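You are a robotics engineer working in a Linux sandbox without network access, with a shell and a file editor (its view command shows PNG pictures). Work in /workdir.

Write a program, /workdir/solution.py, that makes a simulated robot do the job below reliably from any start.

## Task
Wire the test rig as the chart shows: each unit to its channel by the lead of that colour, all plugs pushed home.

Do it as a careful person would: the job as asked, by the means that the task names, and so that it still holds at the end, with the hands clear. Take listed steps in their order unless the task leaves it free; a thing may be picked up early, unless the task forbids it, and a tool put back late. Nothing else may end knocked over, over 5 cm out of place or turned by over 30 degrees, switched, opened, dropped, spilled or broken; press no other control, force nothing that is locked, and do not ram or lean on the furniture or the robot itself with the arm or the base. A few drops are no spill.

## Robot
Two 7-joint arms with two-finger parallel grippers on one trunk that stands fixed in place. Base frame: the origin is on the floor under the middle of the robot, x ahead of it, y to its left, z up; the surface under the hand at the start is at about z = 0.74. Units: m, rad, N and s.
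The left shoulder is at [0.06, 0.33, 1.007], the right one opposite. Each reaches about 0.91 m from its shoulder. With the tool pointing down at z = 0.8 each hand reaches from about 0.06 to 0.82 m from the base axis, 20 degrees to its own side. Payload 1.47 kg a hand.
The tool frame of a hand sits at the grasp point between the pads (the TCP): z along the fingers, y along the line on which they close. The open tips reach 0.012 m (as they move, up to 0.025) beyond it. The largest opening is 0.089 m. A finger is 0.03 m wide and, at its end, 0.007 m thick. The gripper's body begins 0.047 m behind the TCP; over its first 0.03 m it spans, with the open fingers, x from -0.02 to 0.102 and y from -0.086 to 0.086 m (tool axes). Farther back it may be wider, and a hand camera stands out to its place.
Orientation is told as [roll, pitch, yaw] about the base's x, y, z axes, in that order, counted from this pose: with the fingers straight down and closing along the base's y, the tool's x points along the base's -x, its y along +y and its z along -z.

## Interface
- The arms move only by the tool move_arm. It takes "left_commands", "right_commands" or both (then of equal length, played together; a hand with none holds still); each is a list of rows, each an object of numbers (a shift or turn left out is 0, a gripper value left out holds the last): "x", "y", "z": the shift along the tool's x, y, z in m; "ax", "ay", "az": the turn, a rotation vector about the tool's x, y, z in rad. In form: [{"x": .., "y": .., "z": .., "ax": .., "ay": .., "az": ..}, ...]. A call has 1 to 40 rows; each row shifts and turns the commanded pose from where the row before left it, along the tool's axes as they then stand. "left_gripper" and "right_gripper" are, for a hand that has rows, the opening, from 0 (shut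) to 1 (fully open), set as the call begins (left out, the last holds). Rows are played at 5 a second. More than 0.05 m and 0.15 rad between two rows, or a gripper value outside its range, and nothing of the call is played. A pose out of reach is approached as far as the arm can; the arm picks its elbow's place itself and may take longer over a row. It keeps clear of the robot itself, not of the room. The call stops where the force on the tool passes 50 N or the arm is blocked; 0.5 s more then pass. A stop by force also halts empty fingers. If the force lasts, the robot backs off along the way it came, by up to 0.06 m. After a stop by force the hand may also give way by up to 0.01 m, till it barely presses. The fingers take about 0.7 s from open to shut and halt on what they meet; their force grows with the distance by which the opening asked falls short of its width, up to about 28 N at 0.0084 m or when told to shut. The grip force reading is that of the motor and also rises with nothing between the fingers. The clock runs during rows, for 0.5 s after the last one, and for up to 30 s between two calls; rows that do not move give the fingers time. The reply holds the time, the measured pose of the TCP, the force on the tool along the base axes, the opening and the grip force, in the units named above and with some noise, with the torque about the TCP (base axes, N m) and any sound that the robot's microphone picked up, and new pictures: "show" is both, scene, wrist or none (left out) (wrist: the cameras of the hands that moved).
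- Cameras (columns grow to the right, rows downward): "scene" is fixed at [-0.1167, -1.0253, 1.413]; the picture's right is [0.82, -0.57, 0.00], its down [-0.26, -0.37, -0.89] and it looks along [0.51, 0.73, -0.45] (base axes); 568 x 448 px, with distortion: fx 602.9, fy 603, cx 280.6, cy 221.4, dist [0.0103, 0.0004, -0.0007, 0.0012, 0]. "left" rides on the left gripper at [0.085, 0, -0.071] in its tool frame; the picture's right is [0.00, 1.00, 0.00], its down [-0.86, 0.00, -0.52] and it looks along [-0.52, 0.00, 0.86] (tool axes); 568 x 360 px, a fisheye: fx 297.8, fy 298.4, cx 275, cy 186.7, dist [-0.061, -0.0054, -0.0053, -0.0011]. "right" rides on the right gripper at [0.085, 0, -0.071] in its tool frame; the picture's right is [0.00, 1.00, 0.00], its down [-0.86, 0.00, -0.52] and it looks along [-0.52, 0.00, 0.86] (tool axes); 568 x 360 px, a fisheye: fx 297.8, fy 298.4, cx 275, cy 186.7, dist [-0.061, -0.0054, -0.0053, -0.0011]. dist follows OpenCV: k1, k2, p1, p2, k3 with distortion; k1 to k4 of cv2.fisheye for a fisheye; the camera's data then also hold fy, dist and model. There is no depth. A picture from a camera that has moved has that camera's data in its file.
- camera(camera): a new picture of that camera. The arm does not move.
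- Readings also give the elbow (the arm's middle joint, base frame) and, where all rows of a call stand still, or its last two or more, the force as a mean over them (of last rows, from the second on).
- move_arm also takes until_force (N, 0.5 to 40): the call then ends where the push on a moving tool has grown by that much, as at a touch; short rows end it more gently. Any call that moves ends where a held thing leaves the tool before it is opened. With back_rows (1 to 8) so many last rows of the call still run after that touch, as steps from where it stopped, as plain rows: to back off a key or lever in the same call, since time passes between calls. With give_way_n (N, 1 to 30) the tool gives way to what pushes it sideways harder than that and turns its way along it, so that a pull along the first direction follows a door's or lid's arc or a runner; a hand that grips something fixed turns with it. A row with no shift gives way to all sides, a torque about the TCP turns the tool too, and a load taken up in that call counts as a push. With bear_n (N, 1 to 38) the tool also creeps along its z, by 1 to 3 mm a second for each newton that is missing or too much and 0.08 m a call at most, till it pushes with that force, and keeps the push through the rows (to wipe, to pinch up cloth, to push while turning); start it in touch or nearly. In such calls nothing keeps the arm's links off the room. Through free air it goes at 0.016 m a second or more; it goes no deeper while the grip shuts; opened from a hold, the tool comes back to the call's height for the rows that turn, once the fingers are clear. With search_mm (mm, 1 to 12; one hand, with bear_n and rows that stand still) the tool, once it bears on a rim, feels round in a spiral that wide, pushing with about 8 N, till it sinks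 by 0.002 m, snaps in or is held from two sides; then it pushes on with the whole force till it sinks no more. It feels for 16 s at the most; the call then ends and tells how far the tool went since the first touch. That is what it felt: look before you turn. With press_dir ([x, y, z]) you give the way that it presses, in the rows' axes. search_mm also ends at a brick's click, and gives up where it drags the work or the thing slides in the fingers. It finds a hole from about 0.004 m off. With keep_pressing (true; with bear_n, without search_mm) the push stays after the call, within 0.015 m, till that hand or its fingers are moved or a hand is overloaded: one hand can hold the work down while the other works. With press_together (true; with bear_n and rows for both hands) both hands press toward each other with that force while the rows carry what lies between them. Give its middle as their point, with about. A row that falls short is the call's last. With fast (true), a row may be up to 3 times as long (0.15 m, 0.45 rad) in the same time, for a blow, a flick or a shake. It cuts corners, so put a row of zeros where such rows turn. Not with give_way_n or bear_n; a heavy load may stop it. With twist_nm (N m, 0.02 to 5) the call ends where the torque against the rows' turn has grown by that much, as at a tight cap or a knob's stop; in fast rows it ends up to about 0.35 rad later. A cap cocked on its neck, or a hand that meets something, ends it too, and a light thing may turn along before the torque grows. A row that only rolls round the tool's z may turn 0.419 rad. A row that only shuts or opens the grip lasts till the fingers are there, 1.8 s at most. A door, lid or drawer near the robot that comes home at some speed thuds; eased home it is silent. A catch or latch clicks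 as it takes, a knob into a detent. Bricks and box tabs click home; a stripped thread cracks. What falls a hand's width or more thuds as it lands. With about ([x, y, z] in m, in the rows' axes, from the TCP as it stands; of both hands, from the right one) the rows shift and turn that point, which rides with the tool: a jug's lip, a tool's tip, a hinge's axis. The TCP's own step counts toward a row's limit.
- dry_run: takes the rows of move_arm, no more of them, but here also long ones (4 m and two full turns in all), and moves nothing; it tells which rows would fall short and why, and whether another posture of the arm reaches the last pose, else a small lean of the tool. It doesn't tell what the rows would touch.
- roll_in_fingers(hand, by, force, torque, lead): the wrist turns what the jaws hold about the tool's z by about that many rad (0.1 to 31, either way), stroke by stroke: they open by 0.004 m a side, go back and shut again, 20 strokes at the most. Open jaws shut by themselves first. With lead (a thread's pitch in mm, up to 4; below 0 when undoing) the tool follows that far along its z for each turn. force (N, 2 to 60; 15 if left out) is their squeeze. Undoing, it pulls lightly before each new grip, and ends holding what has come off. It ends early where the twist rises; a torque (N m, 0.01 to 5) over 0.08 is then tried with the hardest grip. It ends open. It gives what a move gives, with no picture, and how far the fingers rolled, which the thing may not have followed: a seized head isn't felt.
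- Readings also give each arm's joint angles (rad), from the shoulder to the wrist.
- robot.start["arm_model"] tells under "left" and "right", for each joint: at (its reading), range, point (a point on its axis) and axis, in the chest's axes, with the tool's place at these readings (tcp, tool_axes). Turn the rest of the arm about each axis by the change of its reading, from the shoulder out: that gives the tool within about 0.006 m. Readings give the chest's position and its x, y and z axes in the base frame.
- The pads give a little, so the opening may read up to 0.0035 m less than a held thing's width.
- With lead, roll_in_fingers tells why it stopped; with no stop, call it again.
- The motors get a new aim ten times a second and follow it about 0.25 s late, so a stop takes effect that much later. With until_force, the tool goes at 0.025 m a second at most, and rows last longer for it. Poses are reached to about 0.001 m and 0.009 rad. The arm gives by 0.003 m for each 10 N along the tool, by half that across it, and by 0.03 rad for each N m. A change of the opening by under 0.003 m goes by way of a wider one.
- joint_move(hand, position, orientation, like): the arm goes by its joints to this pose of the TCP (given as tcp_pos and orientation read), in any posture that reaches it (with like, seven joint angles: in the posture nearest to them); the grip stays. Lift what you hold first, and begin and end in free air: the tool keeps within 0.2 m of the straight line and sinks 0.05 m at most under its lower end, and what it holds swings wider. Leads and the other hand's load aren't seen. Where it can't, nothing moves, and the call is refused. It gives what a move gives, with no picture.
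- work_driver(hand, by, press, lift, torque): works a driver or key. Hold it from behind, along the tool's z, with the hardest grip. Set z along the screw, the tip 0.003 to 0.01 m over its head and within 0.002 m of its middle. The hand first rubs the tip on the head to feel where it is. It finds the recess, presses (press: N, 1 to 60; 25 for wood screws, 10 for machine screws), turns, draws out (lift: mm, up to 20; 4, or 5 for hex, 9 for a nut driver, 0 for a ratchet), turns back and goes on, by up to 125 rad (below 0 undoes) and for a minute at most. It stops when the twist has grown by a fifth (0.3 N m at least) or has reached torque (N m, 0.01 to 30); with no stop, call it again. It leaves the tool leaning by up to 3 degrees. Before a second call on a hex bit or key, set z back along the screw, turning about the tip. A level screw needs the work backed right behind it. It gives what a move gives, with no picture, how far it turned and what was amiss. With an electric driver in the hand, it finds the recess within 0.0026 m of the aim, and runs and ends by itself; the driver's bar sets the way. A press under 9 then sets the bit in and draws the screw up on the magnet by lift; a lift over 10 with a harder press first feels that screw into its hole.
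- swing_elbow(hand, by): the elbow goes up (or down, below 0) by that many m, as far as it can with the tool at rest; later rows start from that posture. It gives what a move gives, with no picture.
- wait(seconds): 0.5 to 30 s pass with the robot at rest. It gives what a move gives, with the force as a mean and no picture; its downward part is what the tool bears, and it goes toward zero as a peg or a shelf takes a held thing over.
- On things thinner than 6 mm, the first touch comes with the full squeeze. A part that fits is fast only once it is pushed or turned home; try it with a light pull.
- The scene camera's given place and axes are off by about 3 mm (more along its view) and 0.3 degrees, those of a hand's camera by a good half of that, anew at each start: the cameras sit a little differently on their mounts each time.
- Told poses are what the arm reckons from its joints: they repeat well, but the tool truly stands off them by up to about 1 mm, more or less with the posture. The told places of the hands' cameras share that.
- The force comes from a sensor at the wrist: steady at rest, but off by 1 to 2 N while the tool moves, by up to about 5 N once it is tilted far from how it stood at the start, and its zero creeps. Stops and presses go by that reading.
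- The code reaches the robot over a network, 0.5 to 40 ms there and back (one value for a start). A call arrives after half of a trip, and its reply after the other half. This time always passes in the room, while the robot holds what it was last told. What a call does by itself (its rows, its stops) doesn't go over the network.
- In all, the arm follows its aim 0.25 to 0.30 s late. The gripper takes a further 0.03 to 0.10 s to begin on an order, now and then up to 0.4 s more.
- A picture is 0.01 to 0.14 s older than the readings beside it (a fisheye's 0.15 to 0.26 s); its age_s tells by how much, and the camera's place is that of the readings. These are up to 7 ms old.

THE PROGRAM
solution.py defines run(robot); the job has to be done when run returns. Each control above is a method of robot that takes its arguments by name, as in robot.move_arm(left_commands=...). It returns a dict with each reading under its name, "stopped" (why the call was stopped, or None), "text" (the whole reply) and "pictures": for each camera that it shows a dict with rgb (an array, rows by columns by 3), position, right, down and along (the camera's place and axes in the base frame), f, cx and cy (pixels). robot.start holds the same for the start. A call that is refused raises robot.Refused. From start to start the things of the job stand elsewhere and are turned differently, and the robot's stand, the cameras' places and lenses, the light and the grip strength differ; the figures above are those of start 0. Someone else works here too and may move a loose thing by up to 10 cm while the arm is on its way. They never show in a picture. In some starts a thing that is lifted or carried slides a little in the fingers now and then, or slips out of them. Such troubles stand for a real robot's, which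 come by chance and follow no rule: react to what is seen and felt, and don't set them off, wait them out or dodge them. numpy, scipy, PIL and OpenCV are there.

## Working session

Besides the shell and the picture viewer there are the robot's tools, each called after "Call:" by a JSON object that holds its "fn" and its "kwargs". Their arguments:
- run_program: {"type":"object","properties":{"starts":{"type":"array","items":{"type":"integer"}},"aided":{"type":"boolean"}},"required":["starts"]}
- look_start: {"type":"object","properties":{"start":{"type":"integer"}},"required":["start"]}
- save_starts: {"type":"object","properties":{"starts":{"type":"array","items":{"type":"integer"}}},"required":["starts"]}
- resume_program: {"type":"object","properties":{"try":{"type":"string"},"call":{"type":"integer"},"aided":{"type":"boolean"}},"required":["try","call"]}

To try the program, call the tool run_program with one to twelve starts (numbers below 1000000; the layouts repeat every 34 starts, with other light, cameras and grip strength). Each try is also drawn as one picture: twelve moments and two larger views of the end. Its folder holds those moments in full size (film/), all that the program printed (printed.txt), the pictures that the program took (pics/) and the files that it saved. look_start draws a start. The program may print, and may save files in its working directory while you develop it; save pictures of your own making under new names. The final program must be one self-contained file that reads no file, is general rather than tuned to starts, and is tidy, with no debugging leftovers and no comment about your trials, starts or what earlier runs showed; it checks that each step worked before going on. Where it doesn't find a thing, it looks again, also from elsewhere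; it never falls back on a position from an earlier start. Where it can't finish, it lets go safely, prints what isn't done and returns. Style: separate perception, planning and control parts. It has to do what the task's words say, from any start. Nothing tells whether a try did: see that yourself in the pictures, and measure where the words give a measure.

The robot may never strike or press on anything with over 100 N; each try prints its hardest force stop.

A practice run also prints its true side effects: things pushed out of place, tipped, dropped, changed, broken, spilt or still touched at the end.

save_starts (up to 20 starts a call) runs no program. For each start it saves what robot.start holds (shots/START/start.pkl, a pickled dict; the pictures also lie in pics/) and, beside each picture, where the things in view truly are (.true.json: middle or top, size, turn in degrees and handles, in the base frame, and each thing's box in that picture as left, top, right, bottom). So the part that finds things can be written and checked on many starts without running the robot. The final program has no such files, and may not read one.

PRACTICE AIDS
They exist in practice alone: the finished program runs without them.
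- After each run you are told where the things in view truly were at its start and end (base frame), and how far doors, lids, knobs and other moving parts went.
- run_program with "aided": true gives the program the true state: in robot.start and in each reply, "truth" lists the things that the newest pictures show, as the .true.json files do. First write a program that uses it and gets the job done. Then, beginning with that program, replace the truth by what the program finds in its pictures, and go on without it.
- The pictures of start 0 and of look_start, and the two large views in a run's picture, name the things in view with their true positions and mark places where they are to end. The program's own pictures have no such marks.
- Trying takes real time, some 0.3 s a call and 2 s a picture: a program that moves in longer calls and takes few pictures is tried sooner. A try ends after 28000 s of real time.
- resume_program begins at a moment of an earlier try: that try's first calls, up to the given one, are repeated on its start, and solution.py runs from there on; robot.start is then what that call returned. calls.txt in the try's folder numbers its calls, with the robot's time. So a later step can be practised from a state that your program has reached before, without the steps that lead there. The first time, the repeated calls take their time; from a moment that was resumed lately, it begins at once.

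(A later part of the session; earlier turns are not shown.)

Call:
{"fn": "run_program", "kwargs": {"starts": [1,4,6,21,24,31], "aided": true}}

```text
start 1: the program ran to its end; ended at 17 s after 20 calls; force stops 0; side effects: none; picture: runs/009_start1/film.png
truly, at the start (base frame, m): red lead middle [0.361, 0.313, 0.743]; red plug middle [0.488, 0.304, 0.747], turned -113.0 degrees; red plug middle [0.457, 0.23, 0.747], turned -113.0 degrees; blue lead middle [0.342, 0.126, 0.743]; blue plug middle [0.468, 0.136, 0.747], turned -104.0 degrees; blue plug middle [0.449, 0.059, 0.747], turned -104.0 degrees; yellow lead middle [0.338, -0.072, 0.743]; yellow plug middle [0.456, -0.025, 0.747], turned -87.0 degrees; yellow plug middle [0.46, -0.105, 0.747], turned -87.0 degrees; green lead middle [0.342, -0.219, 0.743]; green plug middle [0.457, -0.166, 0.747], turned -84.0 degrees; green plug middle [0.465, -0.246, 0.747], turned -84.0 degrees
truly, at the end (base frame, m): red lead middle [0.361, 0.313, 0.743]; red plug middle [0.488, 0.304, 0.747], turned -113.0 degrees; red plug middle [0.457, 0.23, 0.747], turned -113.0 degrees; blue lead middle [0.342, 0.126, 0.743]; blue plug middle [0.468, 0.136, 0.747], turned -104.0 degrees; blue plug middle [0.449, 0.059, 0.747], turned -104.0 degrees; yellow lead middle [0.338, -0.072, 0.743]; yellow plug middle [0.456, -0.025, 0.747], turned -87.0 degrees; yellow plug middle [0.46, -0.105, 0.747], turned -87.0 degrees; green lead middle [0.342, -0.219, 0.743]; green plug middle [0.457, -0.166, 0.747], turned -84.0 degrees; green plug middle [0.465, -0.246, 0.747], turned -84.0 degrees; pony middle [0.347, -0.524, 0.787], turned -90.0 degrees; pony middle [0.397, -0.524, 0.787], turned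 -90.0 degrees; pony middle [0.347, -0.59, 0.787], turned -90.0 degrees; pony middle [0.397, -0.59, 0.787], turned -90.0 degrees
True
True
True
True
[0.55705447 0.06084932 0.        ] 0.0012760488554597995
False
True
True
True
real time 33

start 4: the program ran to its end; ended at 17 s after 20 calls; force stops 0; side effects: none; picture: runs/009_start4/film.png
truly, at the start (base frame, m): red lead middle [0.322, 0.236, 0.743]; red plug middle [0.427, 0.307, 0.747], turned -74.0 degrees; red plug middle [0.449, 0.23, 0.747], turned -74.0 degrees; blue lead middle [0.285, 0.064, 0.743]; blue plug middle [0.393, 0.132, 0.747], turned -76.0 degrees; blue plug middle [0.412, 0.054, 0.747], turned -76.0 degrees; yellow lead middle [0.297, -0.103, 0.743]; yellow plug middle [0.379, -0.005, 0.747], turned -58.0 degrees; yellow plug middle [0.421, -0.073, 0.747], turned -58.0 degrees; green lead middle [0.331, -0.3, 0.743]; green plug middle [0.407, -0.199, 0.747], turned -56.0 degrees; green plug middle [0.452, -0.265, 0.747], turned -56.0 degrees; wiring chart middle [0.749, 0.124, 0.873], turned -91.0 degrees
truly, at the end (base frame, m): red lead middle [0.322, 0.236, 0.743]; red plug middle [0.427, 0.307, 0.747], turned -74.0 degrees; red plug middle [0.449, 0.23, 0.747], turned -74.0 degrees; blue lead middle [0.285, 0.064, 0.743]; blue plug middle [0.393, 0.132, 0.747], turned -76.0 degrees; blue plug middle [0.412, 0.054, 0.747], turned -76.0 degrees; yellow lead middle [0.297, -0.103, 0.743]; yellow plug middle [0.379, -0.005, 0.747], turned -58.0 degrees; yellow plug middle [0.421, -0.073, 0.747], turned -58.0 degrees; green lead middle [0.331, -0.3, 0.743]; green plug middle [0.407, -0.199, 0.747], turned -56.0 degrees; green plug middle [0.452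, -0.265, 0.747], turned -56.0 degrees; pony middle [0.297, -0.574, 0.787], turned -90.0 degrees; pony middle [0.347, -0.574, 0.787], turned -90.0 degrees; pony middle [0.297, -0.64, 0.787], turned -90.0 degrees; pony middle [0.347, -0.64, 0.787], turned -90.0 degrees
True
True
True
True
[0.506932   0.00990102 0.        ] 0.00025149292454333585
True
True
True
True
real time 33

start 6: the program ran to its end; ended at 18 s after 20 calls; force stops 0; side effects: none; picture: runs/009_start6/film.png
truly, at the start (base frame, m): red lead middle [0.283, 0.226, 0.743]; red plug middle [0.402, 0.273, 0.747], turned -87.0 degrees; red plug middle [0.406, 0.193, 0.747], turned -87.0 degrees; blue lead middle [0.285, 0.05, 0.743]; blue plug middle [0.406, 0.09, 0.747], turned -90.0 degrees; blue plug middle [0.406, 0.01, 0.747], turned -90.0 degrees; yellow lead middle [0.313, -0.184, 0.744]; yellow plug middle [0.414, -0.106, 0.747], turned -71.0 degrees; yellow plug middle [0.44, -0.182, 0.747], turned -71.0 degrees; green lead middle [0.254, -0.22, 0.743]; green plug middle [0.374, -0.258, 0.748], turned -126.0 degrees; green plug middle [0.327, -0.323, 0.747], turned -126.0 degrees; wiring chart middle [0.762, -0.108, 0.873], turned -92.0 degrees
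truly, at the end (base frame, m): red lead middle [0.283, 0.226, 0.743]; red plug middle [0.402, 0.273, 0.747], turned -87.0 degrees; red plug middle [0.406, 0.193, 0.747], turned -87.0 degrees; blue lead middle [0.285, 0.05, 0.743]; blue plug middle [0.406, 0.09, 0.747], turned -90.0 degrees; blue plug middle [0.406, 0.01, 0.747], turned -90.0 degrees; yellow lead middle [0.313, -0.184, 0.744]; yellow plug middle [0.414, -0.106, 0.747], turned -71.0 degrees; yellow plug middle [0.44, -0.182, 0.747], turned -71.0 degrees; green lead middle [0.254, -0.22, 0.743]; green plug middle [0.374, -0.258, 0.748], turned -126.0 degrees; green plug middle [0.327, -0.323, 0.747], turned -126.0 degrees; wiring chart middle [0.762, -0.108, 0.873], turned -92.0 degrees
True
True
True
True
[ 0.5064714  -0.03932281  0.        ] -1.1024285694609566e-06
True
True
True
True
real time 33

start 21: the program ran to its end; ended at 19 s after 20 calls; force stops 0; side effects: none; picture: runs/009_start21/film.png
truly, at the start (base frame, m): red lead middle [0.305, 0.26, 0.741]; red plug middle [0.394, 0.35, 0.747], turned -63.0 degrees; red plug middle [0.43, 0.279, 0.747], turned -63.0 degrees; blue lead middle [0.39, 0.192, 0.743]; blue plug middle [0.522, 0.191, 0.747], turned -122.0 degrees; blue plug middle [0.48, 0.123, 0.747], turned -122.0 degrees; yellow lead middle [0.43, 0.011, 0.743]; yellow plug middle [0.547, 0.06, 0.747], turned -86.0 degrees; yellow plug middle [0.553, -0.02, 0.747], turned -86.0 degrees; green lead middle [0.412, -0.141, 0.743]; green plug middle [0.536, -0.116, 0.747], turned -97.0 degrees; green plug middle [0.526, -0.196, 0.747], turned -97.0 degrees
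truly, at the end (base frame, m): red lead middle [0.305, 0.26, 0.741]; red plug middle [0.394, 0.35, 0.747], turned -63.0 degrees; red plug middle [0.43, 0.279, 0.747], turned -63.0 degrees; blue lead middle [0.39, 0.192, 0.743]; blue plug middle [0.522, 0.191, 0.747], turned -122.0 degrees; blue plug middle [0.48, 0.123, 0.747], turned -122.0 degrees; yellow lead middle [0.43, 0.011, 0.743]; yellow plug middle [0.547, 0.06, 0.747], turned -86.0 degrees; yellow plug middle [0.553, -0.02, 0.747], turned -86.0 degrees; green lead middle [0.412, -0.141, 0.743]; green plug middle [0.536, -0.116, 0.747], turned -97.0 degrees; green plug middle [0.526, -0.196, 0.747], turned -97.0 degrees; pony middle [0.397, -0.474, 0.787], turned -90.0 degrees; pony middle [0.397, -0.54, 0.787], turned -90.0 degrees; pony middle [0.447, -0.474, 0.787], turned -90.0 degrees; pony middle [0.397, -0.606, 0.787], turned -90.0 degrees
True
True
True
True
[0.6073639  0.11113657 0.        ] -1.0596415294837017e-05
True
True
True
True
real time 32

start 24: the program ran to its end; ended at 19 s after 20 calls; force stops 0; side effects: none; picture: runs/009_start24/film.png
truly, at the start (base frame, m): red lead middle [0.259, 0.241, 0.745]; red plug middle [0.326, 0.351, 0.747], turned -51.0 degrees; red plug middle [0.376, 0.289, 0.747], turned -49.0 degrees; blue lead middle [0.286, 0.17, 0.743]; blue plug middle [0.404, 0.215, 0.747], turned -85.0 degrees; blue plug middle [0.409, 0.135, 0.747], turned -87.0 degrees; yellow lead middle [0.263, 0.039, 0.743]; yellow plug middle [0.386, 0.069, 0.747], turned -94.0 degrees; yellow plug middle [0.38, -0.01, 0.747], turned -94.0 degrees; green lead middle [0.296, -0.152, 0.743]; green plug middle [0.419, -0.119, 0.747], turned -93.0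 degrees; green plug middle [0.414, -0.199, 0.747], turned -93.0 degrees; wiring chart middle [0.73, 0.169, 0.873], turned -86.0 degrees
truly, at the end (base frame, m): red lead middle [0.259, 0.241, 0.745]; red plug middle [0.326, 0.351, 0.747], turned -51.0 degrees; red plug middle [0.376, 0.289, 0.747], turned -49.0 degrees; blue lead middle [0.286, 0.17, 0.743]; blue plug middle [0.404, 0.215, 0.747], turned -85.0 degrees; blue plug middle [0.409, 0.135, 0.747], turned -87.0 degrees; yellow lead middle [0.263, 0.039, 0.743]; yellow plug middle [0.386, 0.069, 0.747], turned -94.0 degrees; yellow plug middle [0.38, -0.01, 0.747], turned -94.0 degrees; green lead middle [0.296, -0.152, 0.743]; green plug middle [0.419, -0.119, 0.747], turned -93.0 degrees; green plug middle [0.414, -0.199, 0.747], turned -93.0 degrees; pony middle [0.297, -0.474, 0.787], turned -90.0 degrees; pony middle [0.297, -0.54, 0.787], turned -90.0 degrees; pony middle [0.347, -0.474, 0.787], turned -90.0 degrees; pony middle [0.347, -0.54, 0.787], turned -90.0 degrees
True
True
True
True
[0.50609632 0.10963609 0.        ] 0.00040105659539961454
True
True
True
True
real time 35

start 31: the program ran to its end; ended at 18 s after 20 calls; force stops 0; side effects: none; picture: runs/009_start31/film.png
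truly, at the start (base frame, m): red lead middle [0.314, 0.166, 0.743]; red plug middle [0.418, 0.24, 0.747], turned -73.0 degrees; red plug middle [0.441, 0.163, 0.747], turned -73.0 degrees; blue lead middle [0.323, -0.045, 0.743]; blue plug middle [0.416, 0.042, 0.747], turned -65.0 degrees; blue plug middle [0.449, -0.031, 0.747], turned -65.0 degrees; yellow lead middle [0.311, -0.208, 0.743]; yellow plug middle [0.428, -0.157, 0.747], turned -82.0 degrees; yellow plug middle [0.434, -0.233, 0.747], turned -84.0 degrees; green lead middle [0.27, -0.314, 0.744]; green plug middle [0.391, -0.289, 0.748], turned -98.0 degrees; green plug middle [0.387, -0.375, 0.747], turned -104.0 degrees; wiring chart middle [0.739, -0.137, 0.873], turned -83.0 degrees; pony middle [0.347, -0.674, 0.787], turned -90.0 degrees
truly, at the end (base frame, m): red lead middle [0.314, 0.166, 0.743]; red plug middle [0.418, 0.24, 0.747], turned -73.0 degrees; red plug middle [0.441, 0.163, 0.747], turned -73.0 degrees; blue lead middle [0.323, -0.045, 0.743]; blue plug middle [0.416, 0.042, 0.747], turned -65.0 degrees; blue plug middle [0.449, -0.031, 0.747], turned -65.0 degrees; yellow lead middle [0.311, -0.208, 0.743]; yellow plug middle [0.428, -0.157, 0.747], turned -82.0 degrees; yellow plug middle [0.434, -0.233, 0.747], turned -84.0 degrees; green lead middle [0.27, -0.314, 0.744]; green plug middle [0.391, -0.289, 0.748], turned -98.0 degrees; green plug middle [0.387, -0.375, 0.747], turned -104.0 degrees; wiring chart middle [0.739, -0.137, 0.873], turned -83.0 degrees
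True
True
True
True
[ 0.50668068 -0.08951507  0.        ] 6.491369403845452e-05
True
True
True
True
real time 31
```

```bash
cd /workdir; cat runs/009*/dry.txt | cut -c1-900; ls runs
```

```text
{'stopped': None, 'text': 'left hand would fall short: row 2 (row 2: joint 2, 7 at its end (1 is at the shoulder); short by 0.001 m and 0.541 rad; another posture of the arm reaches the last pose)', 'left hand would fall short': 'row 2 (row 2: joint 2, 7 at its end (1 is at the shoulder); short by 0.001 m and 0.541 rad; another posture of the arm reaches the last pose)', 'pictures': {}}{'stopped': None, 'text': 'left hand would fall short: row 2 (row 2: joint 7 at its end (1 is at the shoulder); short by 0.0 m and 0.716 rad; another posture of the arm reaches the last pose)', 'left hand would fall short': 'row 2 (row 2: joint 7 at its end (1 is at the shoulder); short by 0.0 m and 0.716 rad; another posture of the arm reaches the last pose)', 'pictures': {}}{'stopped': None, 'text': 'left hand would fall short: row 2 (row 2: joint 2, 7 at its end (1 is at the shoulder); short by 0.002 m 
003_start2
004_start0
005_start0
006_start0
007_start0
008_start0
009_start1
009_start21
009_start24
009_start31
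009_start4
009_start6
```

```bash
cd /workdir && ls -la . src dev tmp runs | head -120 && cat src/00_head.py src/10_geometry.py
```

```text
.:
total 64
drwxr-xr-x  9 agent agent  4096 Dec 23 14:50 .
drwxr-xr-x 22 root  root   4096 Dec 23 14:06 ..
drwxr-xr-x  2 agent agent  4096 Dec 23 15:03 dev
drwxr-xr-x  2 agent agent  4096 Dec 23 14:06 pics
drwxr-xr-x 14 agent agent  4096 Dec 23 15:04 runs
drwxr-xr-x 36 agent agent  4096 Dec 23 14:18 shots
-rw-r--r--  1 agent agent 25315 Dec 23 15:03 solution.py
drwxr-xr-x  2 agent agent  4096 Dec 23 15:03 src
drwxr-xr-x  3 agent agent  4096 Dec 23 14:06 start0
drwxr-xr-x  2 agent agent  4096 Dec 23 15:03 tmp

dev:
total 28
drwxr-xr-x 2 agent agent 4096 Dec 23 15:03 .
drwxr-xr-x 9 agent agent 4096 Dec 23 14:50 ..
-rw-r--r-- 1 agent agent 2180 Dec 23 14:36 base.py
-rw-r--r-- 1 agent agent  833 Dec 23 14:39 base2.py
-rw-r--r-- 1 agent agent 2200 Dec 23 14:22 cam.py
-rw-r--r-- 1 agent agent 1667 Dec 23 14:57 lib.py
-rw-r--r-- 1 agent agent 1027 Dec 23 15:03 logger.py

runs:
total 56
drwxr-xr-x 14 agent agent 4096 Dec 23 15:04 .
drwxr-xr-x  9 agent agent 4096 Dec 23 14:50 ..
drwxr-xr-x  3 agent agent 4096 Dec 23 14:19 003_start2
drwxr-xr-x  4 agent agent 4096 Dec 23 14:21 004_start0
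drwxr-xr-x  4 agent agent 4096 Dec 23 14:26 005_start0
drwxr-xr-x  4 agent agent 4096 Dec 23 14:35 006_start0
drwxr-xr-x  4 agent agent 4096 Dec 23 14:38 007_start0
drwxr-xr-x  4 agent agent 4096 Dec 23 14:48 008_start0
drwxr-xr-x  4 agent agent 4096 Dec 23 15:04 009_start1
drwxr-xr-x  4 agent agent 4096 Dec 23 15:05 009_start21
drwxr-xr-x  4 agent agent 4096 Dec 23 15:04 009_start24
drwxr-xr-x  4 agent agent 4096 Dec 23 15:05 009_start31
drwxr-xr-x  4 agent agent 4096 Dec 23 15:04 009_start4
drwxr-xr-x  4 agent agent 4096 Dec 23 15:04 009_start6

src:
total 44
drwxr-xr-x 2 agent agent 4096 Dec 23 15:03 .
drwxr-xr-x 9 agent agent 4096 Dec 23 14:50 ..
-rw-r--r-- 1 agent agent 1231 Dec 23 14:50 00_head.py
-rw-r--r-- 1 agent agent 4763 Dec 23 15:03 10_geometry.py
-rw-r--r-- 1 agent agent 4329 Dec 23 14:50 20_rig.py
-rw-r--r-- 1 agent agent 8922 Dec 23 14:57 22_plugs.py
-rw-r--r-- 1 agent agent 4053 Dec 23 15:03 40_arms.py

tmp:
total 4316
drwxr-xr-x 2 agent agent    4096 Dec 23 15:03 .
drwxr-xr-x 9 agent agent    4096 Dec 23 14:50 ..
-rw-r--r-- 1 agent agent 1430873 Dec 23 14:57 a.png
-rw-r--r-- 1 agent agent  530737 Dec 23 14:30 b.png
-rw-r--r-- 1 agent agent 2366169 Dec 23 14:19 c.png
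-rw-r--r-- 1 agent agent    1201 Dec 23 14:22 m1.py
-rw-r--r-- 1 agent agent     920 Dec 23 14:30 m2.py
-rw-r--r-- 1 agent agent     645 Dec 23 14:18 mont.py
-rw-r--r-- 1 agent agent    1472 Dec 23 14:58 o1
-rw-r--r-- 1 agent agent    1449 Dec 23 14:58 o2
-rw-r--r-- 1 agent agent    7862 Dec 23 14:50 rigs.pkl
-rw-r--r-- 1 agent agent     413 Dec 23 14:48 show.py
-rw-r--r-- 1 agent agent   19008 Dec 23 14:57 sol_mod.py
-rw-r--r-- 1 agent agent     848 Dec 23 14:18 stat.py
-rw-r--r-- 1 agent agent     990 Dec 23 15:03 survey.py
-rw-r--r-- 1 agent agent    1062 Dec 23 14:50 t1.py
-rw-r--r-- 1 agent agent    1530 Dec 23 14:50 t2.py
-rw-r--r-- 1 agent agent    1927 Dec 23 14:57 t3.py
-rw-r--r-- 1 agent agent     654 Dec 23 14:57 t4.py
"""Wire the test rig as its chart shows: each unit to its channel, by the lead of that colour.

Parts: geometry and camera model, perception (rig, chart, plugs), planning
(order, hands, ways), control (arms, grasp, insertion) and the job that ties them.
"""
import itertools
from dataclasses import dataclass
from functools import cached_property

import cv2
import numpy as np
from scipy import ndimage
from scipy.optimize import least_squares
from scipy.spatial import cKDTree
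from scipy.spatial.transform import Rotation

HANDS = ("left", "right")
SIDE = {"left": 1.0, "right": -1.0}
COLOURS = ("red", "yellow", "green", "blue")

# The bench and the rig. Sockets are counted from the robot's left to its right.
TABLE_Z = 0.74
SOCKET_Z = TABLE_Z + 0.040
SOCKET_OFFSETS = np.array([0.29, 0.18, 0.075, 0.025, -0.025, -0.075, -0.18, -0.29])
UNIT_SOCKETS = (0, 1, 6, 7)
CHANNEL_SOCKETS = (2, 3, 4, 5)

# A plug's frame sits in the middle of its square body, with x toward the pin.
BODY_LENGTH = 0.028
BODY_WIDTH = 0.015
PIN_LENGTH = 0.030
SLEEVE_LENGTH = 0.012
PIN_TIP = BODY_LENGTH / 2 + PIN_LENGTH
PLUG_TAIL = BODY_LENGTH / 2 + SLEEVE_LENGTH
LYING_Z = TABLE_Z + BODY_WIDTH / 2
CABLE_LENGTH = 0.40

UP = np.array([0.0, 0.0, 1.0])


# ======================================================================
# Geometry and camera model
# ======================================================================

def turned(yaw=0.0, pitch=0.0, roll=0.0):
    return Rotation.from_euler("xyz", [roll, pitch, yaw]).as_matrix()


def tool_axes(yaw=0.0, pitch=0.0, roll=0.0):
    """The tool's axes as columns; all angles zero is straight down."""
    return turned(yaw, pitch, roll) @ np.diag([-1.0, 1.0, -1.0])


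def heading(yaw):
    return np.array([np.cos(yaw), np.sin(yaw), 0.0])


def wrapped(angle):
    return (angle + np.pi) % (2 * np.pi) - np.pi


def unit(vectors):
    return vectors / (np.linalg.norm(vectors, axis=-1, keepdims=True) + 1e-12)


def shares(count):
    """The middles of about so many equal parts of 0..1."""
    count = int(round(count))
    return (np.arange(count) + 0.5) / max(count, 1)


def at_height(point, z):
    """A point or pose, moved to the height z."""
    return np.array([point[0], point[1], z, *point[3:]])


def pose_at(position, yaw=0.0, pitch=0.0):
    return np.array([*position, yaw, pitch, 0.0])


def shifted(pose, shift):
    return pose + np.array([*shift, 0.0, 0.0, 0.0])


def sample(image, pixels):
    """Bilinear values of a one-channel image at (column, row) places."""
    return ndimage.map_coordinates(image, [pixels[..., 1], pixels[..., 0]], order=1, mode="nearest")


class View:
    """A hand camera's fisheye picture; mount is the shift and turn that correct its told place."""

    def __init__(self, picture, hand, mount=(0.0,) * 6):
        self.picture, self.hand = picture, hand
        self.rgb = np.asarray(picture["rgb"])
        told = np.array([picture["right"], picture["down"], picture["along"]], float)
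        self.position = np.asarray(picture["position"], float) + np.asarray(mount[:3]) @ told
        self.axes = Rotation.from_rotvec(mount[3:]).as_matrix() @ told
        self.focal = np.array([picture["f"], picture.get("fy", picture["f"])], float)
        self.centre = np.array([picture["cx"], picture["cy"]], float)
        self.dist = np.asarray(picture["dist"], float)

    def _stretch(self, angle):
        k, a2 = self.dist, angle * angle
        return 1 + a2 * (k[0] + a2 * (k[1] + a2 * (k[2] + a2 * k[3])))

    def project(self, points):
        local = (np.asarray(points, float) - self.position) @ self.axes.T
        radius = np.hypot(local[..., 0], local[..., 1]) + 1e-12
        angle = np.arctan2(radius, local[..., 2])
        reach = angle * self._stretch(np.minimum(angle, 1.25))
        return local[..., :2] * (reach / radius)[..., None] * self.focal + self.centre

    def rays(self, pixels):
        flat = (np.asarray(pixels, float) - self.centre) / self.focal
        reach = np.linalg.norm(flat, axis=-1) + 1e-12
        angle = reach
        for _ in range(10):
            angle = reach / self._stretch(np.minimum(angle, 1.25))
        local = np.concatenate([flat * (np.sin(angle) / reach)[..., None], np.cos(angle)[..., None]], -1)
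        return local @ self.axes

    def on_level(self, pixels, z):
        """Where the pixels' rays meet the height z (far away for rays that don't go down)."""
        rays = self.rays(pixels)
        return self.position + rays * ((z - self.position[2]) / np.minimum(rays[..., 2:], -1e-3))

    def shows(self, pixels, margin=3):
        rows, columns = self.rgb.shape[:2]
        inside = (pixels >= margin).all(-1) & (pixels[..., 0] < columns - margin) & (pixels[..., 1] < rows - margin)
        return inside & (np.linalg.norm((pixels - self.centre) / self.focal, axis=-1) < 0.95)

    def resampled(self, image, points):
        pixels = self.project(points).astype(np.float32)
        return cv2.remap(image, pixels[..., 0], pixels[..., 1], cv2.INTER_LINEAR)

    @cached_property
    def grey(self):
        return self.rgb.astype(np.float32).mean(axis=2)

    @cached_property
    def colours(self):
        return ColourMaps(self.rgb)


class Rig:
    """The row of sockets: its middle on the bench, and the heading on which plugs go in."""

    def __init__(self, x, y, yaw):
        self.origin = np.array([x, y, 0.0])
        self.yaw = yaw
        self.inward, self.leftward = heading(yaw), heading(yaw + np.pi / 2)
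        self.sockets = self.point(0.0, SOCKET_OFFSETS, SOCKET_Z)

    def point(self, out, side, z):
        """The place that lies `out` before the faces and `side` to the left of the middle."""
        out, side, z = (np.asarray(a, float)[..., None] for a in (out, side, z))
        return self.origin - out * self.inward + side * self.leftward + z * UP

    def out(self, points):
        return (self.origin - points) @ self.inward

    def side(self, points):
        return (points - self.origin) @ self.leftward
```

```bash
cd /workdir && cat src/20_rig.py src/22_plugs.py
```

```text
# ======================================================================
# Perception: the rig
# ======================================================================

def find_holes(view):
    """Pixels of small dark dots on a pale upright face, as a socket would look."""
    smooth = cv2.GaussianBlur(view.grey, (0, 0), 0.8)
    dips = cv2.GaussianBlur(view.grey, (0, 0), 1.5)
    around = cv2.morphologyEx(smooth, cv2.MORPH_CLOSE, np.ones((21, 21), np.uint8))
    rows, columns = np.nonzero((dips == cv2.erode(dips, np.ones((7, 7), np.uint8))) & (smooth < 0.75 * around))
    pixels = np.stack([columns, rows], -1).astype(float)
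    pixels = pixels[view.shows(pixels, 10)]
    angles = np.linspace(0, 2 * np.pi, 16, endpoint=False)
    circle = np.stack([0 * angles, np.cos(angles), np.sin(angles)], -1)
    holes = []
    for pixel, place in zip(pixels, view.on_level(pixels, SOCKET_Z)):
        if np.linalg.norm(place - view.position) > 0.7:
            continue
        ring = view.project(place + 0.0075 * circle)
        rim, core = sample(smooth, ring), sample(smooth, pixel[None])[0]
        level = np.median(rim)
        if level < 30 or core > 0.72 * level or rim.min() - core < 0.55 * (level - core):
            continue
        low = np.maximum(np.floor(ring.min(0)), 0).astype(int)
        high = np.ceil(ring.max(0)).astype(int) + 1
        patch = smooth[low[1]:high[1], low[0]:high[0]]
        inside = cv2.fillConvexPoly(np.zeros(patch.shape, np.uint8), np.round(ring - low).astype(np.int32), 1)
        weight = np.clip((level - patch) / (level - core) - 0.35, 0, 0.45) * inside
        if weight.any():
            middle = low + np.array(ndimage.center_of_mass(weight))[::-1]
            if all(np.linalg.norm(middle - other) > 4 for other in holes):
                holes.append(middle)
    return np.array(holes).reshape(-1, 2)


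def locate_rig(views):
    """The pose of the socket row that explains the most holes, or None."""
    places = np.concatenate([view.on_level(find_holes(view), SOCKET_Z) for view in views])
    if len(places) < 6:
        return None
    tree = cKDTree(places)
    best, best_score = None, 0.0
    for left, right in itertools.permutations(places, 2):
        span = left - right
        length, yaw = np.linalg.norm(span), np.arctan2(-span[0], span[1])
        if length < 0.14 or abs(yaw) > 0.7:
            continue
        for i, j in itertools.combinations(range(len(SOCKET_OFFSETS)), 2):
            if abs(SOCKET_OFFSETS[i] - SOCKET_OFFSETS[j] - length) > 0.008:
                continue
            middle = (left + right) / 2 - span / length * (SOCKET_OFFSETS[i] + SOCKET_OFFSETS[j]) / 2
            rig = Rig(middle[0], middle[1], yaw)
            misses = tree.query(rig.sockets, k=2)[0]
            score = (np.clip(1 - (misses / 0.012) ** 2, 0, None) @ [1.0, 0.3]).sum()
            if score > best_score and (misses[:, 0] < 0.01).sum() >= 6:
                best, best_score = rig, score
    return best


def sockets_seen(view, rig, within=0.01):
    """{socket: pixel} for the open sockets that the view shows."""
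    holes = find_holes(view)
    if not len(holes):
        return {}
    misses, nearest = cKDTree(view.on_level(holes, SOCKET_Z)).query(rig.sockets)
    return {socket: holes[nearest[socket]] for socket in np.flatnonzero(misses < within)}


def calibrate(views, rig):
    """Fit the rig's pose and the cameras' mounts to the sockets as seen from several sides."""
    sightings = [(view, sockets_seen(view, rig, 0.014)) for view in views]
    sightings = [(view, list(seen), np.array(list(seen.values()))) for view, seen in sightings if seen]
    spread = np.array([0.002, 0.002, 0.003, 0.003, 0.003, 0.003])

    def unpacked(values):
        fitted = Rig(*(np.array([*rig.origin[:2], rig.yaw]) + 0.003 * values[:3]))
        return fitted, {hand: spread * values[3 + 6 * k:9 + 6 * k] for k, hand in enumerate(HANDS)}

    def residuals(values):
        fitted, mounts = unpacked(values)
        errors = [View(view.picture, view.hand, mounts[view.hand]).project(fitted.sockets[sockets]) - pixels
                  for view, sockets, pixels in sightings]
        return np.concatenate([np.concatenate(errors).ravel() / 0.5, 0.7 * values[3:]])

    return unpacked(least_squares(residuals, np.zeros(15), loss="soft_l1", f_scale=2.0).x)


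# ======================================================================
# Perception: plugs and cables
# ======================================================================

class ColourMaps:
    """For each lead's colour: how strongly a pixel shows it, and the pixels that do."""

    HUES = {"red": (0, 21), "yellow": (47, 22), "green": (133, 35), "blue": (224, 24)}

    def __init__(self, rgb):
        image = cv2.GaussianBlur(rgb.astype(np.float32), (0, 0), 0.6)
        top, bottom = image.max(axis=2), image.min(axis=2)
        neutral = image[(top > 50) & (top < 235) & (bottom > 0.78 * top)]
        if len(neutral):
            image = image / np.median(neutral / neutral.mean(axis=1, keepdims=True), axis=0)
        hue, saturation, value = cv2.split(cv2.cvtColor(image, cv2.COLOR_RGB2HSV))
        chroma = saturation * value
        self.strength, self.mask = {}, {}
        for colour, (middle, spread) in self.HUES.items():
            off = np.abs((hue - middle + 180) % 360 - 180)
            self.strength[colour] = chroma / (value + DIM) * np.clip(2.5 - 2 * off / spread, 0, 1)
            self.mask[colour] = (off < spread) & (saturation > (0.45 if colour == "red" else 0.36)) & (chroma > 18)

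    def foreign(self, colour):
        return np.any([mask for other, mask in self.mask.items() if other != colour], axis=0)


@dataclass(eq=False)
class Plug:
    colour: str
    centre: np.ndarray
    axes: np.ndarray
    quality: float = 0.0

    @property
    def yaw(self):
        return np.arctan2(self.axes[1, 0], self.axes[0, 0])

    def along(self, distance):
        return self.centre + np.asarray(distance)[..., None] * self.axes[:, 0]


CORNER_RADIUS = 0.0025
DIM = 40
BODY_CORE = np.array(list(itertools.product((-1, 1), repeat=3))) * (
    np.array([BODY_LENGTH, BODY_WIDTH, BODY_WIDTH]) / 2 - CORNER_RADIUS)


def plug_outline(view, plug):
    """Points on the outline of body and sleeve as the view has it, and their normals (plug's frame)."""
    eye = (view.position - plug.centre) @ plug.axes

    def pixels_of(local):
        return view.project(plug.centre + local @ plug.axes.T).astype(np.float32)

    def outside(local, others):
        hull = cv2.convexHull(pixels_of(others))
        return np.array([cv2.pointPolygonTest(hull, tuple(map(float, p)), True) < -1.5 for p in pixels_of(local)])

    corners = BODY_CORE[cv2.convexHull(pixels_of(BODY_CORE), returnPoints=False).ravel()]
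    following = np.roll(corners, -1, axis=0)
    normals = np.cross(corners - eye, following - eye)
    seen_lengths = np.linalg.norm(normals, axis=1) / np.linalg.norm(eye)
    normals = unit(normals) * np.sign((normals * corners).sum(axis=1, keepdims=True))
    body, sleeve = [], []
    for a, b, length, normal, before in zip(corners, following, seen_lengths, normals, np.roll(normals, 1, axis=0)):
        bend = np.arccos(np.clip(normal @ before, -1, 1))
        rounding = [unit(before + share * (normal - before)) for share in shares(bend / 0.4)]
        body += [(a + CORNER_RADIUS * outward, outward) for outward in rounding]
        body += [(a + share * (b - a) + CORNER_RADIUS * normal, normal) for share in shares(length / 0.0012)]
    across = np.array([0.0, eye[2], -eye[1]]) / np.hypot(eye[1], eye[2])
    for share, normal in itertools.product(np.linspace(0, 1, 9), (across, -across)):
        middle = np.array([-BODY_LENGTH / 2 - share * SLEEVE_LENGTH, 0.0, 0.0])
        sleeve.append((middle + (0.0040 - 0.0015 * share) * normal, normal))
    body, sleeve = np.array(body), np.array(sleeve)
    outline = np.concatenate([body[outside(body[:, 0], sleeve[:, 0])], sleeve[outside(sleeve[:, 0], body[:, 0])]])
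    return outline[:, 0], outline[:, 1]


def outline_edges(view, plug, reach):
    """Seek the colour's edge within `reach` pixels of the outline, where no other lead hides it.

    Gives the outline's points, the edges' pixels, the normals in the picture, and which were found.
    """
    local, normals = plug_outline(view, plug)
    pixels = view.project(plug.centre + local @ plug.axes.T)
    outward = view.project(plug.centre + (local + 1e-4 * normals) @ plug.axes.T) - pixels
    outward /= np.linalg.norm(outward, axis=1, keepdims=True)
    steps = np.arange(-reach - 1, reach + 1.01, 0.25)
    probes = pixels[:, None] + steps[:, None] * outward[:, None]
    strength = view.colours.strength[plug.colour]
    profile = sample(strength, probes)
    fall, steps = profile[:, :-8] - profile[:, 8:], steps[4:-4]
    peak = fall.max(axis=1, keepdims=True)
    weight = np.clip(fall - 0.6 * peak, 0, None) * (np.abs(steps - steps[fall.argmax(axis=1), None]) < 2)
    edges = pixels + outward * (weight @ steps / (weight.sum(axis=1) + 1e-9))[:, None]
    level = np.percentile(sample(strength, view.project(plug.centre + 0.6 * BODY_CORE @ plug.axes.T)), 75)
    found = peak[:, 0] > max(0.14 * level, 0.04)
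    hidden = sample(view.colours.foreign(plug.colour).astype(np.float32), probes).max(axis=1) > 0.5
    plain = view.shows(pixels) & ~hidden
    return local[plain], edges[plain], outward[plain], found[plain]


def fit_plug(views, guess, spread, reaches=(0.004, 0.003, 0.002, 0.001)):
    """Fit a plug's outline to the views.

    spread is how far it may lie from the guess along and about its own axes; 0 holds that axis.
    """
    spread = np.asarray(spread, float)
    free = np.flatnonzero(spread)

    def posed(values):
        change = np.zeros(6)
        change[free] = values * spread[free]
        return Plug(guess.colour, guess.centre + guess.axes @ change[:3],
                    guess.axes @ Rotation.from_rotvec(change[3:]).as_matrix())

    def misses(plug, edge_sets):
        return np.concatenate([((view.project(plug.centre + local @ plug.axes.T) - edges) * outward).sum(axis=1)[found]
                               for view, (local, edges, outward, found) in zip(views, edge_sets)])

    values = np.zeros(len(free))
    scales = [view.focal[0] / np.linalg.norm(guess.centre - view.position) for view in views]
    for reach in reaches:
        edge_sets = [outline_edges(view, posed(values), max(2.5, round(reach * scale)))
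                     for view, scale in zip(views, scales)]
        values = least_squares(lambda v: np.concatenate([misses(posed(v), edge_sets) / 0.7, v]),
                               values, loss="soft_l1", max_nfev=12).x
    plug = posed(values)
    plug.quality = (np.abs(misses(plug, edge_sets)) < 1.2).sum() / max(45 * len(views), sum(len(e[0]) for e in edge_sets))
    return plug


def on_bench(rig, points):
    out, side = rig.out(points), rig.side(points)
    return (out > -0.002) & (out < 0.40) & (np.abs(side) < 0.46)


def loose_plugs(view, rig, colour, seated):
    """The plugs of a colour that the view shows lying on the bench, best first."""
    cell = 0.001
    out, side = np.mgrid[-0.06:0.36:cell, -0.48:0.48:cell]
    grid = rig.point(out, side, LYING_Z)
    own = view.colours.mask[colour].astype(np.uint8)
    bridged = cv2.morphologyEx(own, cv2.MORPH_CLOSE, np.ones((13, 13), np.uint8)) & view.colours.foreign(colour)
    body = cv2.morphologyEx(own | bridged, cv2.MORPH_CLOSE, np.ones((3, 3), np.uint8))
    depth = cv2.distanceTransform(view.resampled(body, grid), cv2.DIST_L2, 5) * cell
    labels, count = ndimage.label(depth > 0.0058)
    evidence = own + 0.4 * view.colours.foreign(colour).astype(np.float32)
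    plugs = []
    for label in range(1, count + 1):
        blob = labels == label
        centre = np.average(grid[blob], axis=0, weights=depth[blob] - 0.005)
        if not on_bench(rig, centre) or any(
                np.linalg.norm(view.on_level(view.project(seated_plug(rig, socket, colour).centre), LYING_Z) - centre) < 0.012
                for socket in seated):
            continue
        yaw = max(np.radians(np.arange(0, 360, 6)), key=lambda a: likeness(view, evidence, centre, a))
        plug = fit_plug([view], Plug(colour, centre, turned(yaw)), (0.01, 0.01, 0, 0, 0, 0.5))
        if plug.quality > 0.5:
            plugs.append(plug)
    return distinct(sorted(plugs, key=lambda plug: -plug.quality))


def likeness(view, evidence, centre, yaw):
    """How well a plug of that heading explains the colour: on body, sleeve and cable, not beside them."""
    on = [(x, y) for x in (-11, -4, 4, 11) for y in (-5, 5)] + [(x, 0) for x in range(-36, -15, 2)]
    off = [(x, y) for x in (-22, -8, 0, 8) for y in (-13, 13)] + [(x, 0) for x in range(20, 36, 3)]
    on, off = (sample(evidence, view.project(centre + 0.001 * np.array(p) @ turned(yaw)[:, :2].T)) for p in (on, off))
    return on.sum() - 0.7 * off.sum()


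def distinct(plugs):
    kept = []
    for plug in plugs:
        if all(np.linalg.norm(plug.centre - other.centre) > 0.014 for other in kept):
            kept.append(plug)
    return kept


def seated_plug(rig, socket, colour):
    return Plug(colour, rig.sockets[socket] - rig.inward * BODY_LENGTH / 2, turned(rig.yaw))
```

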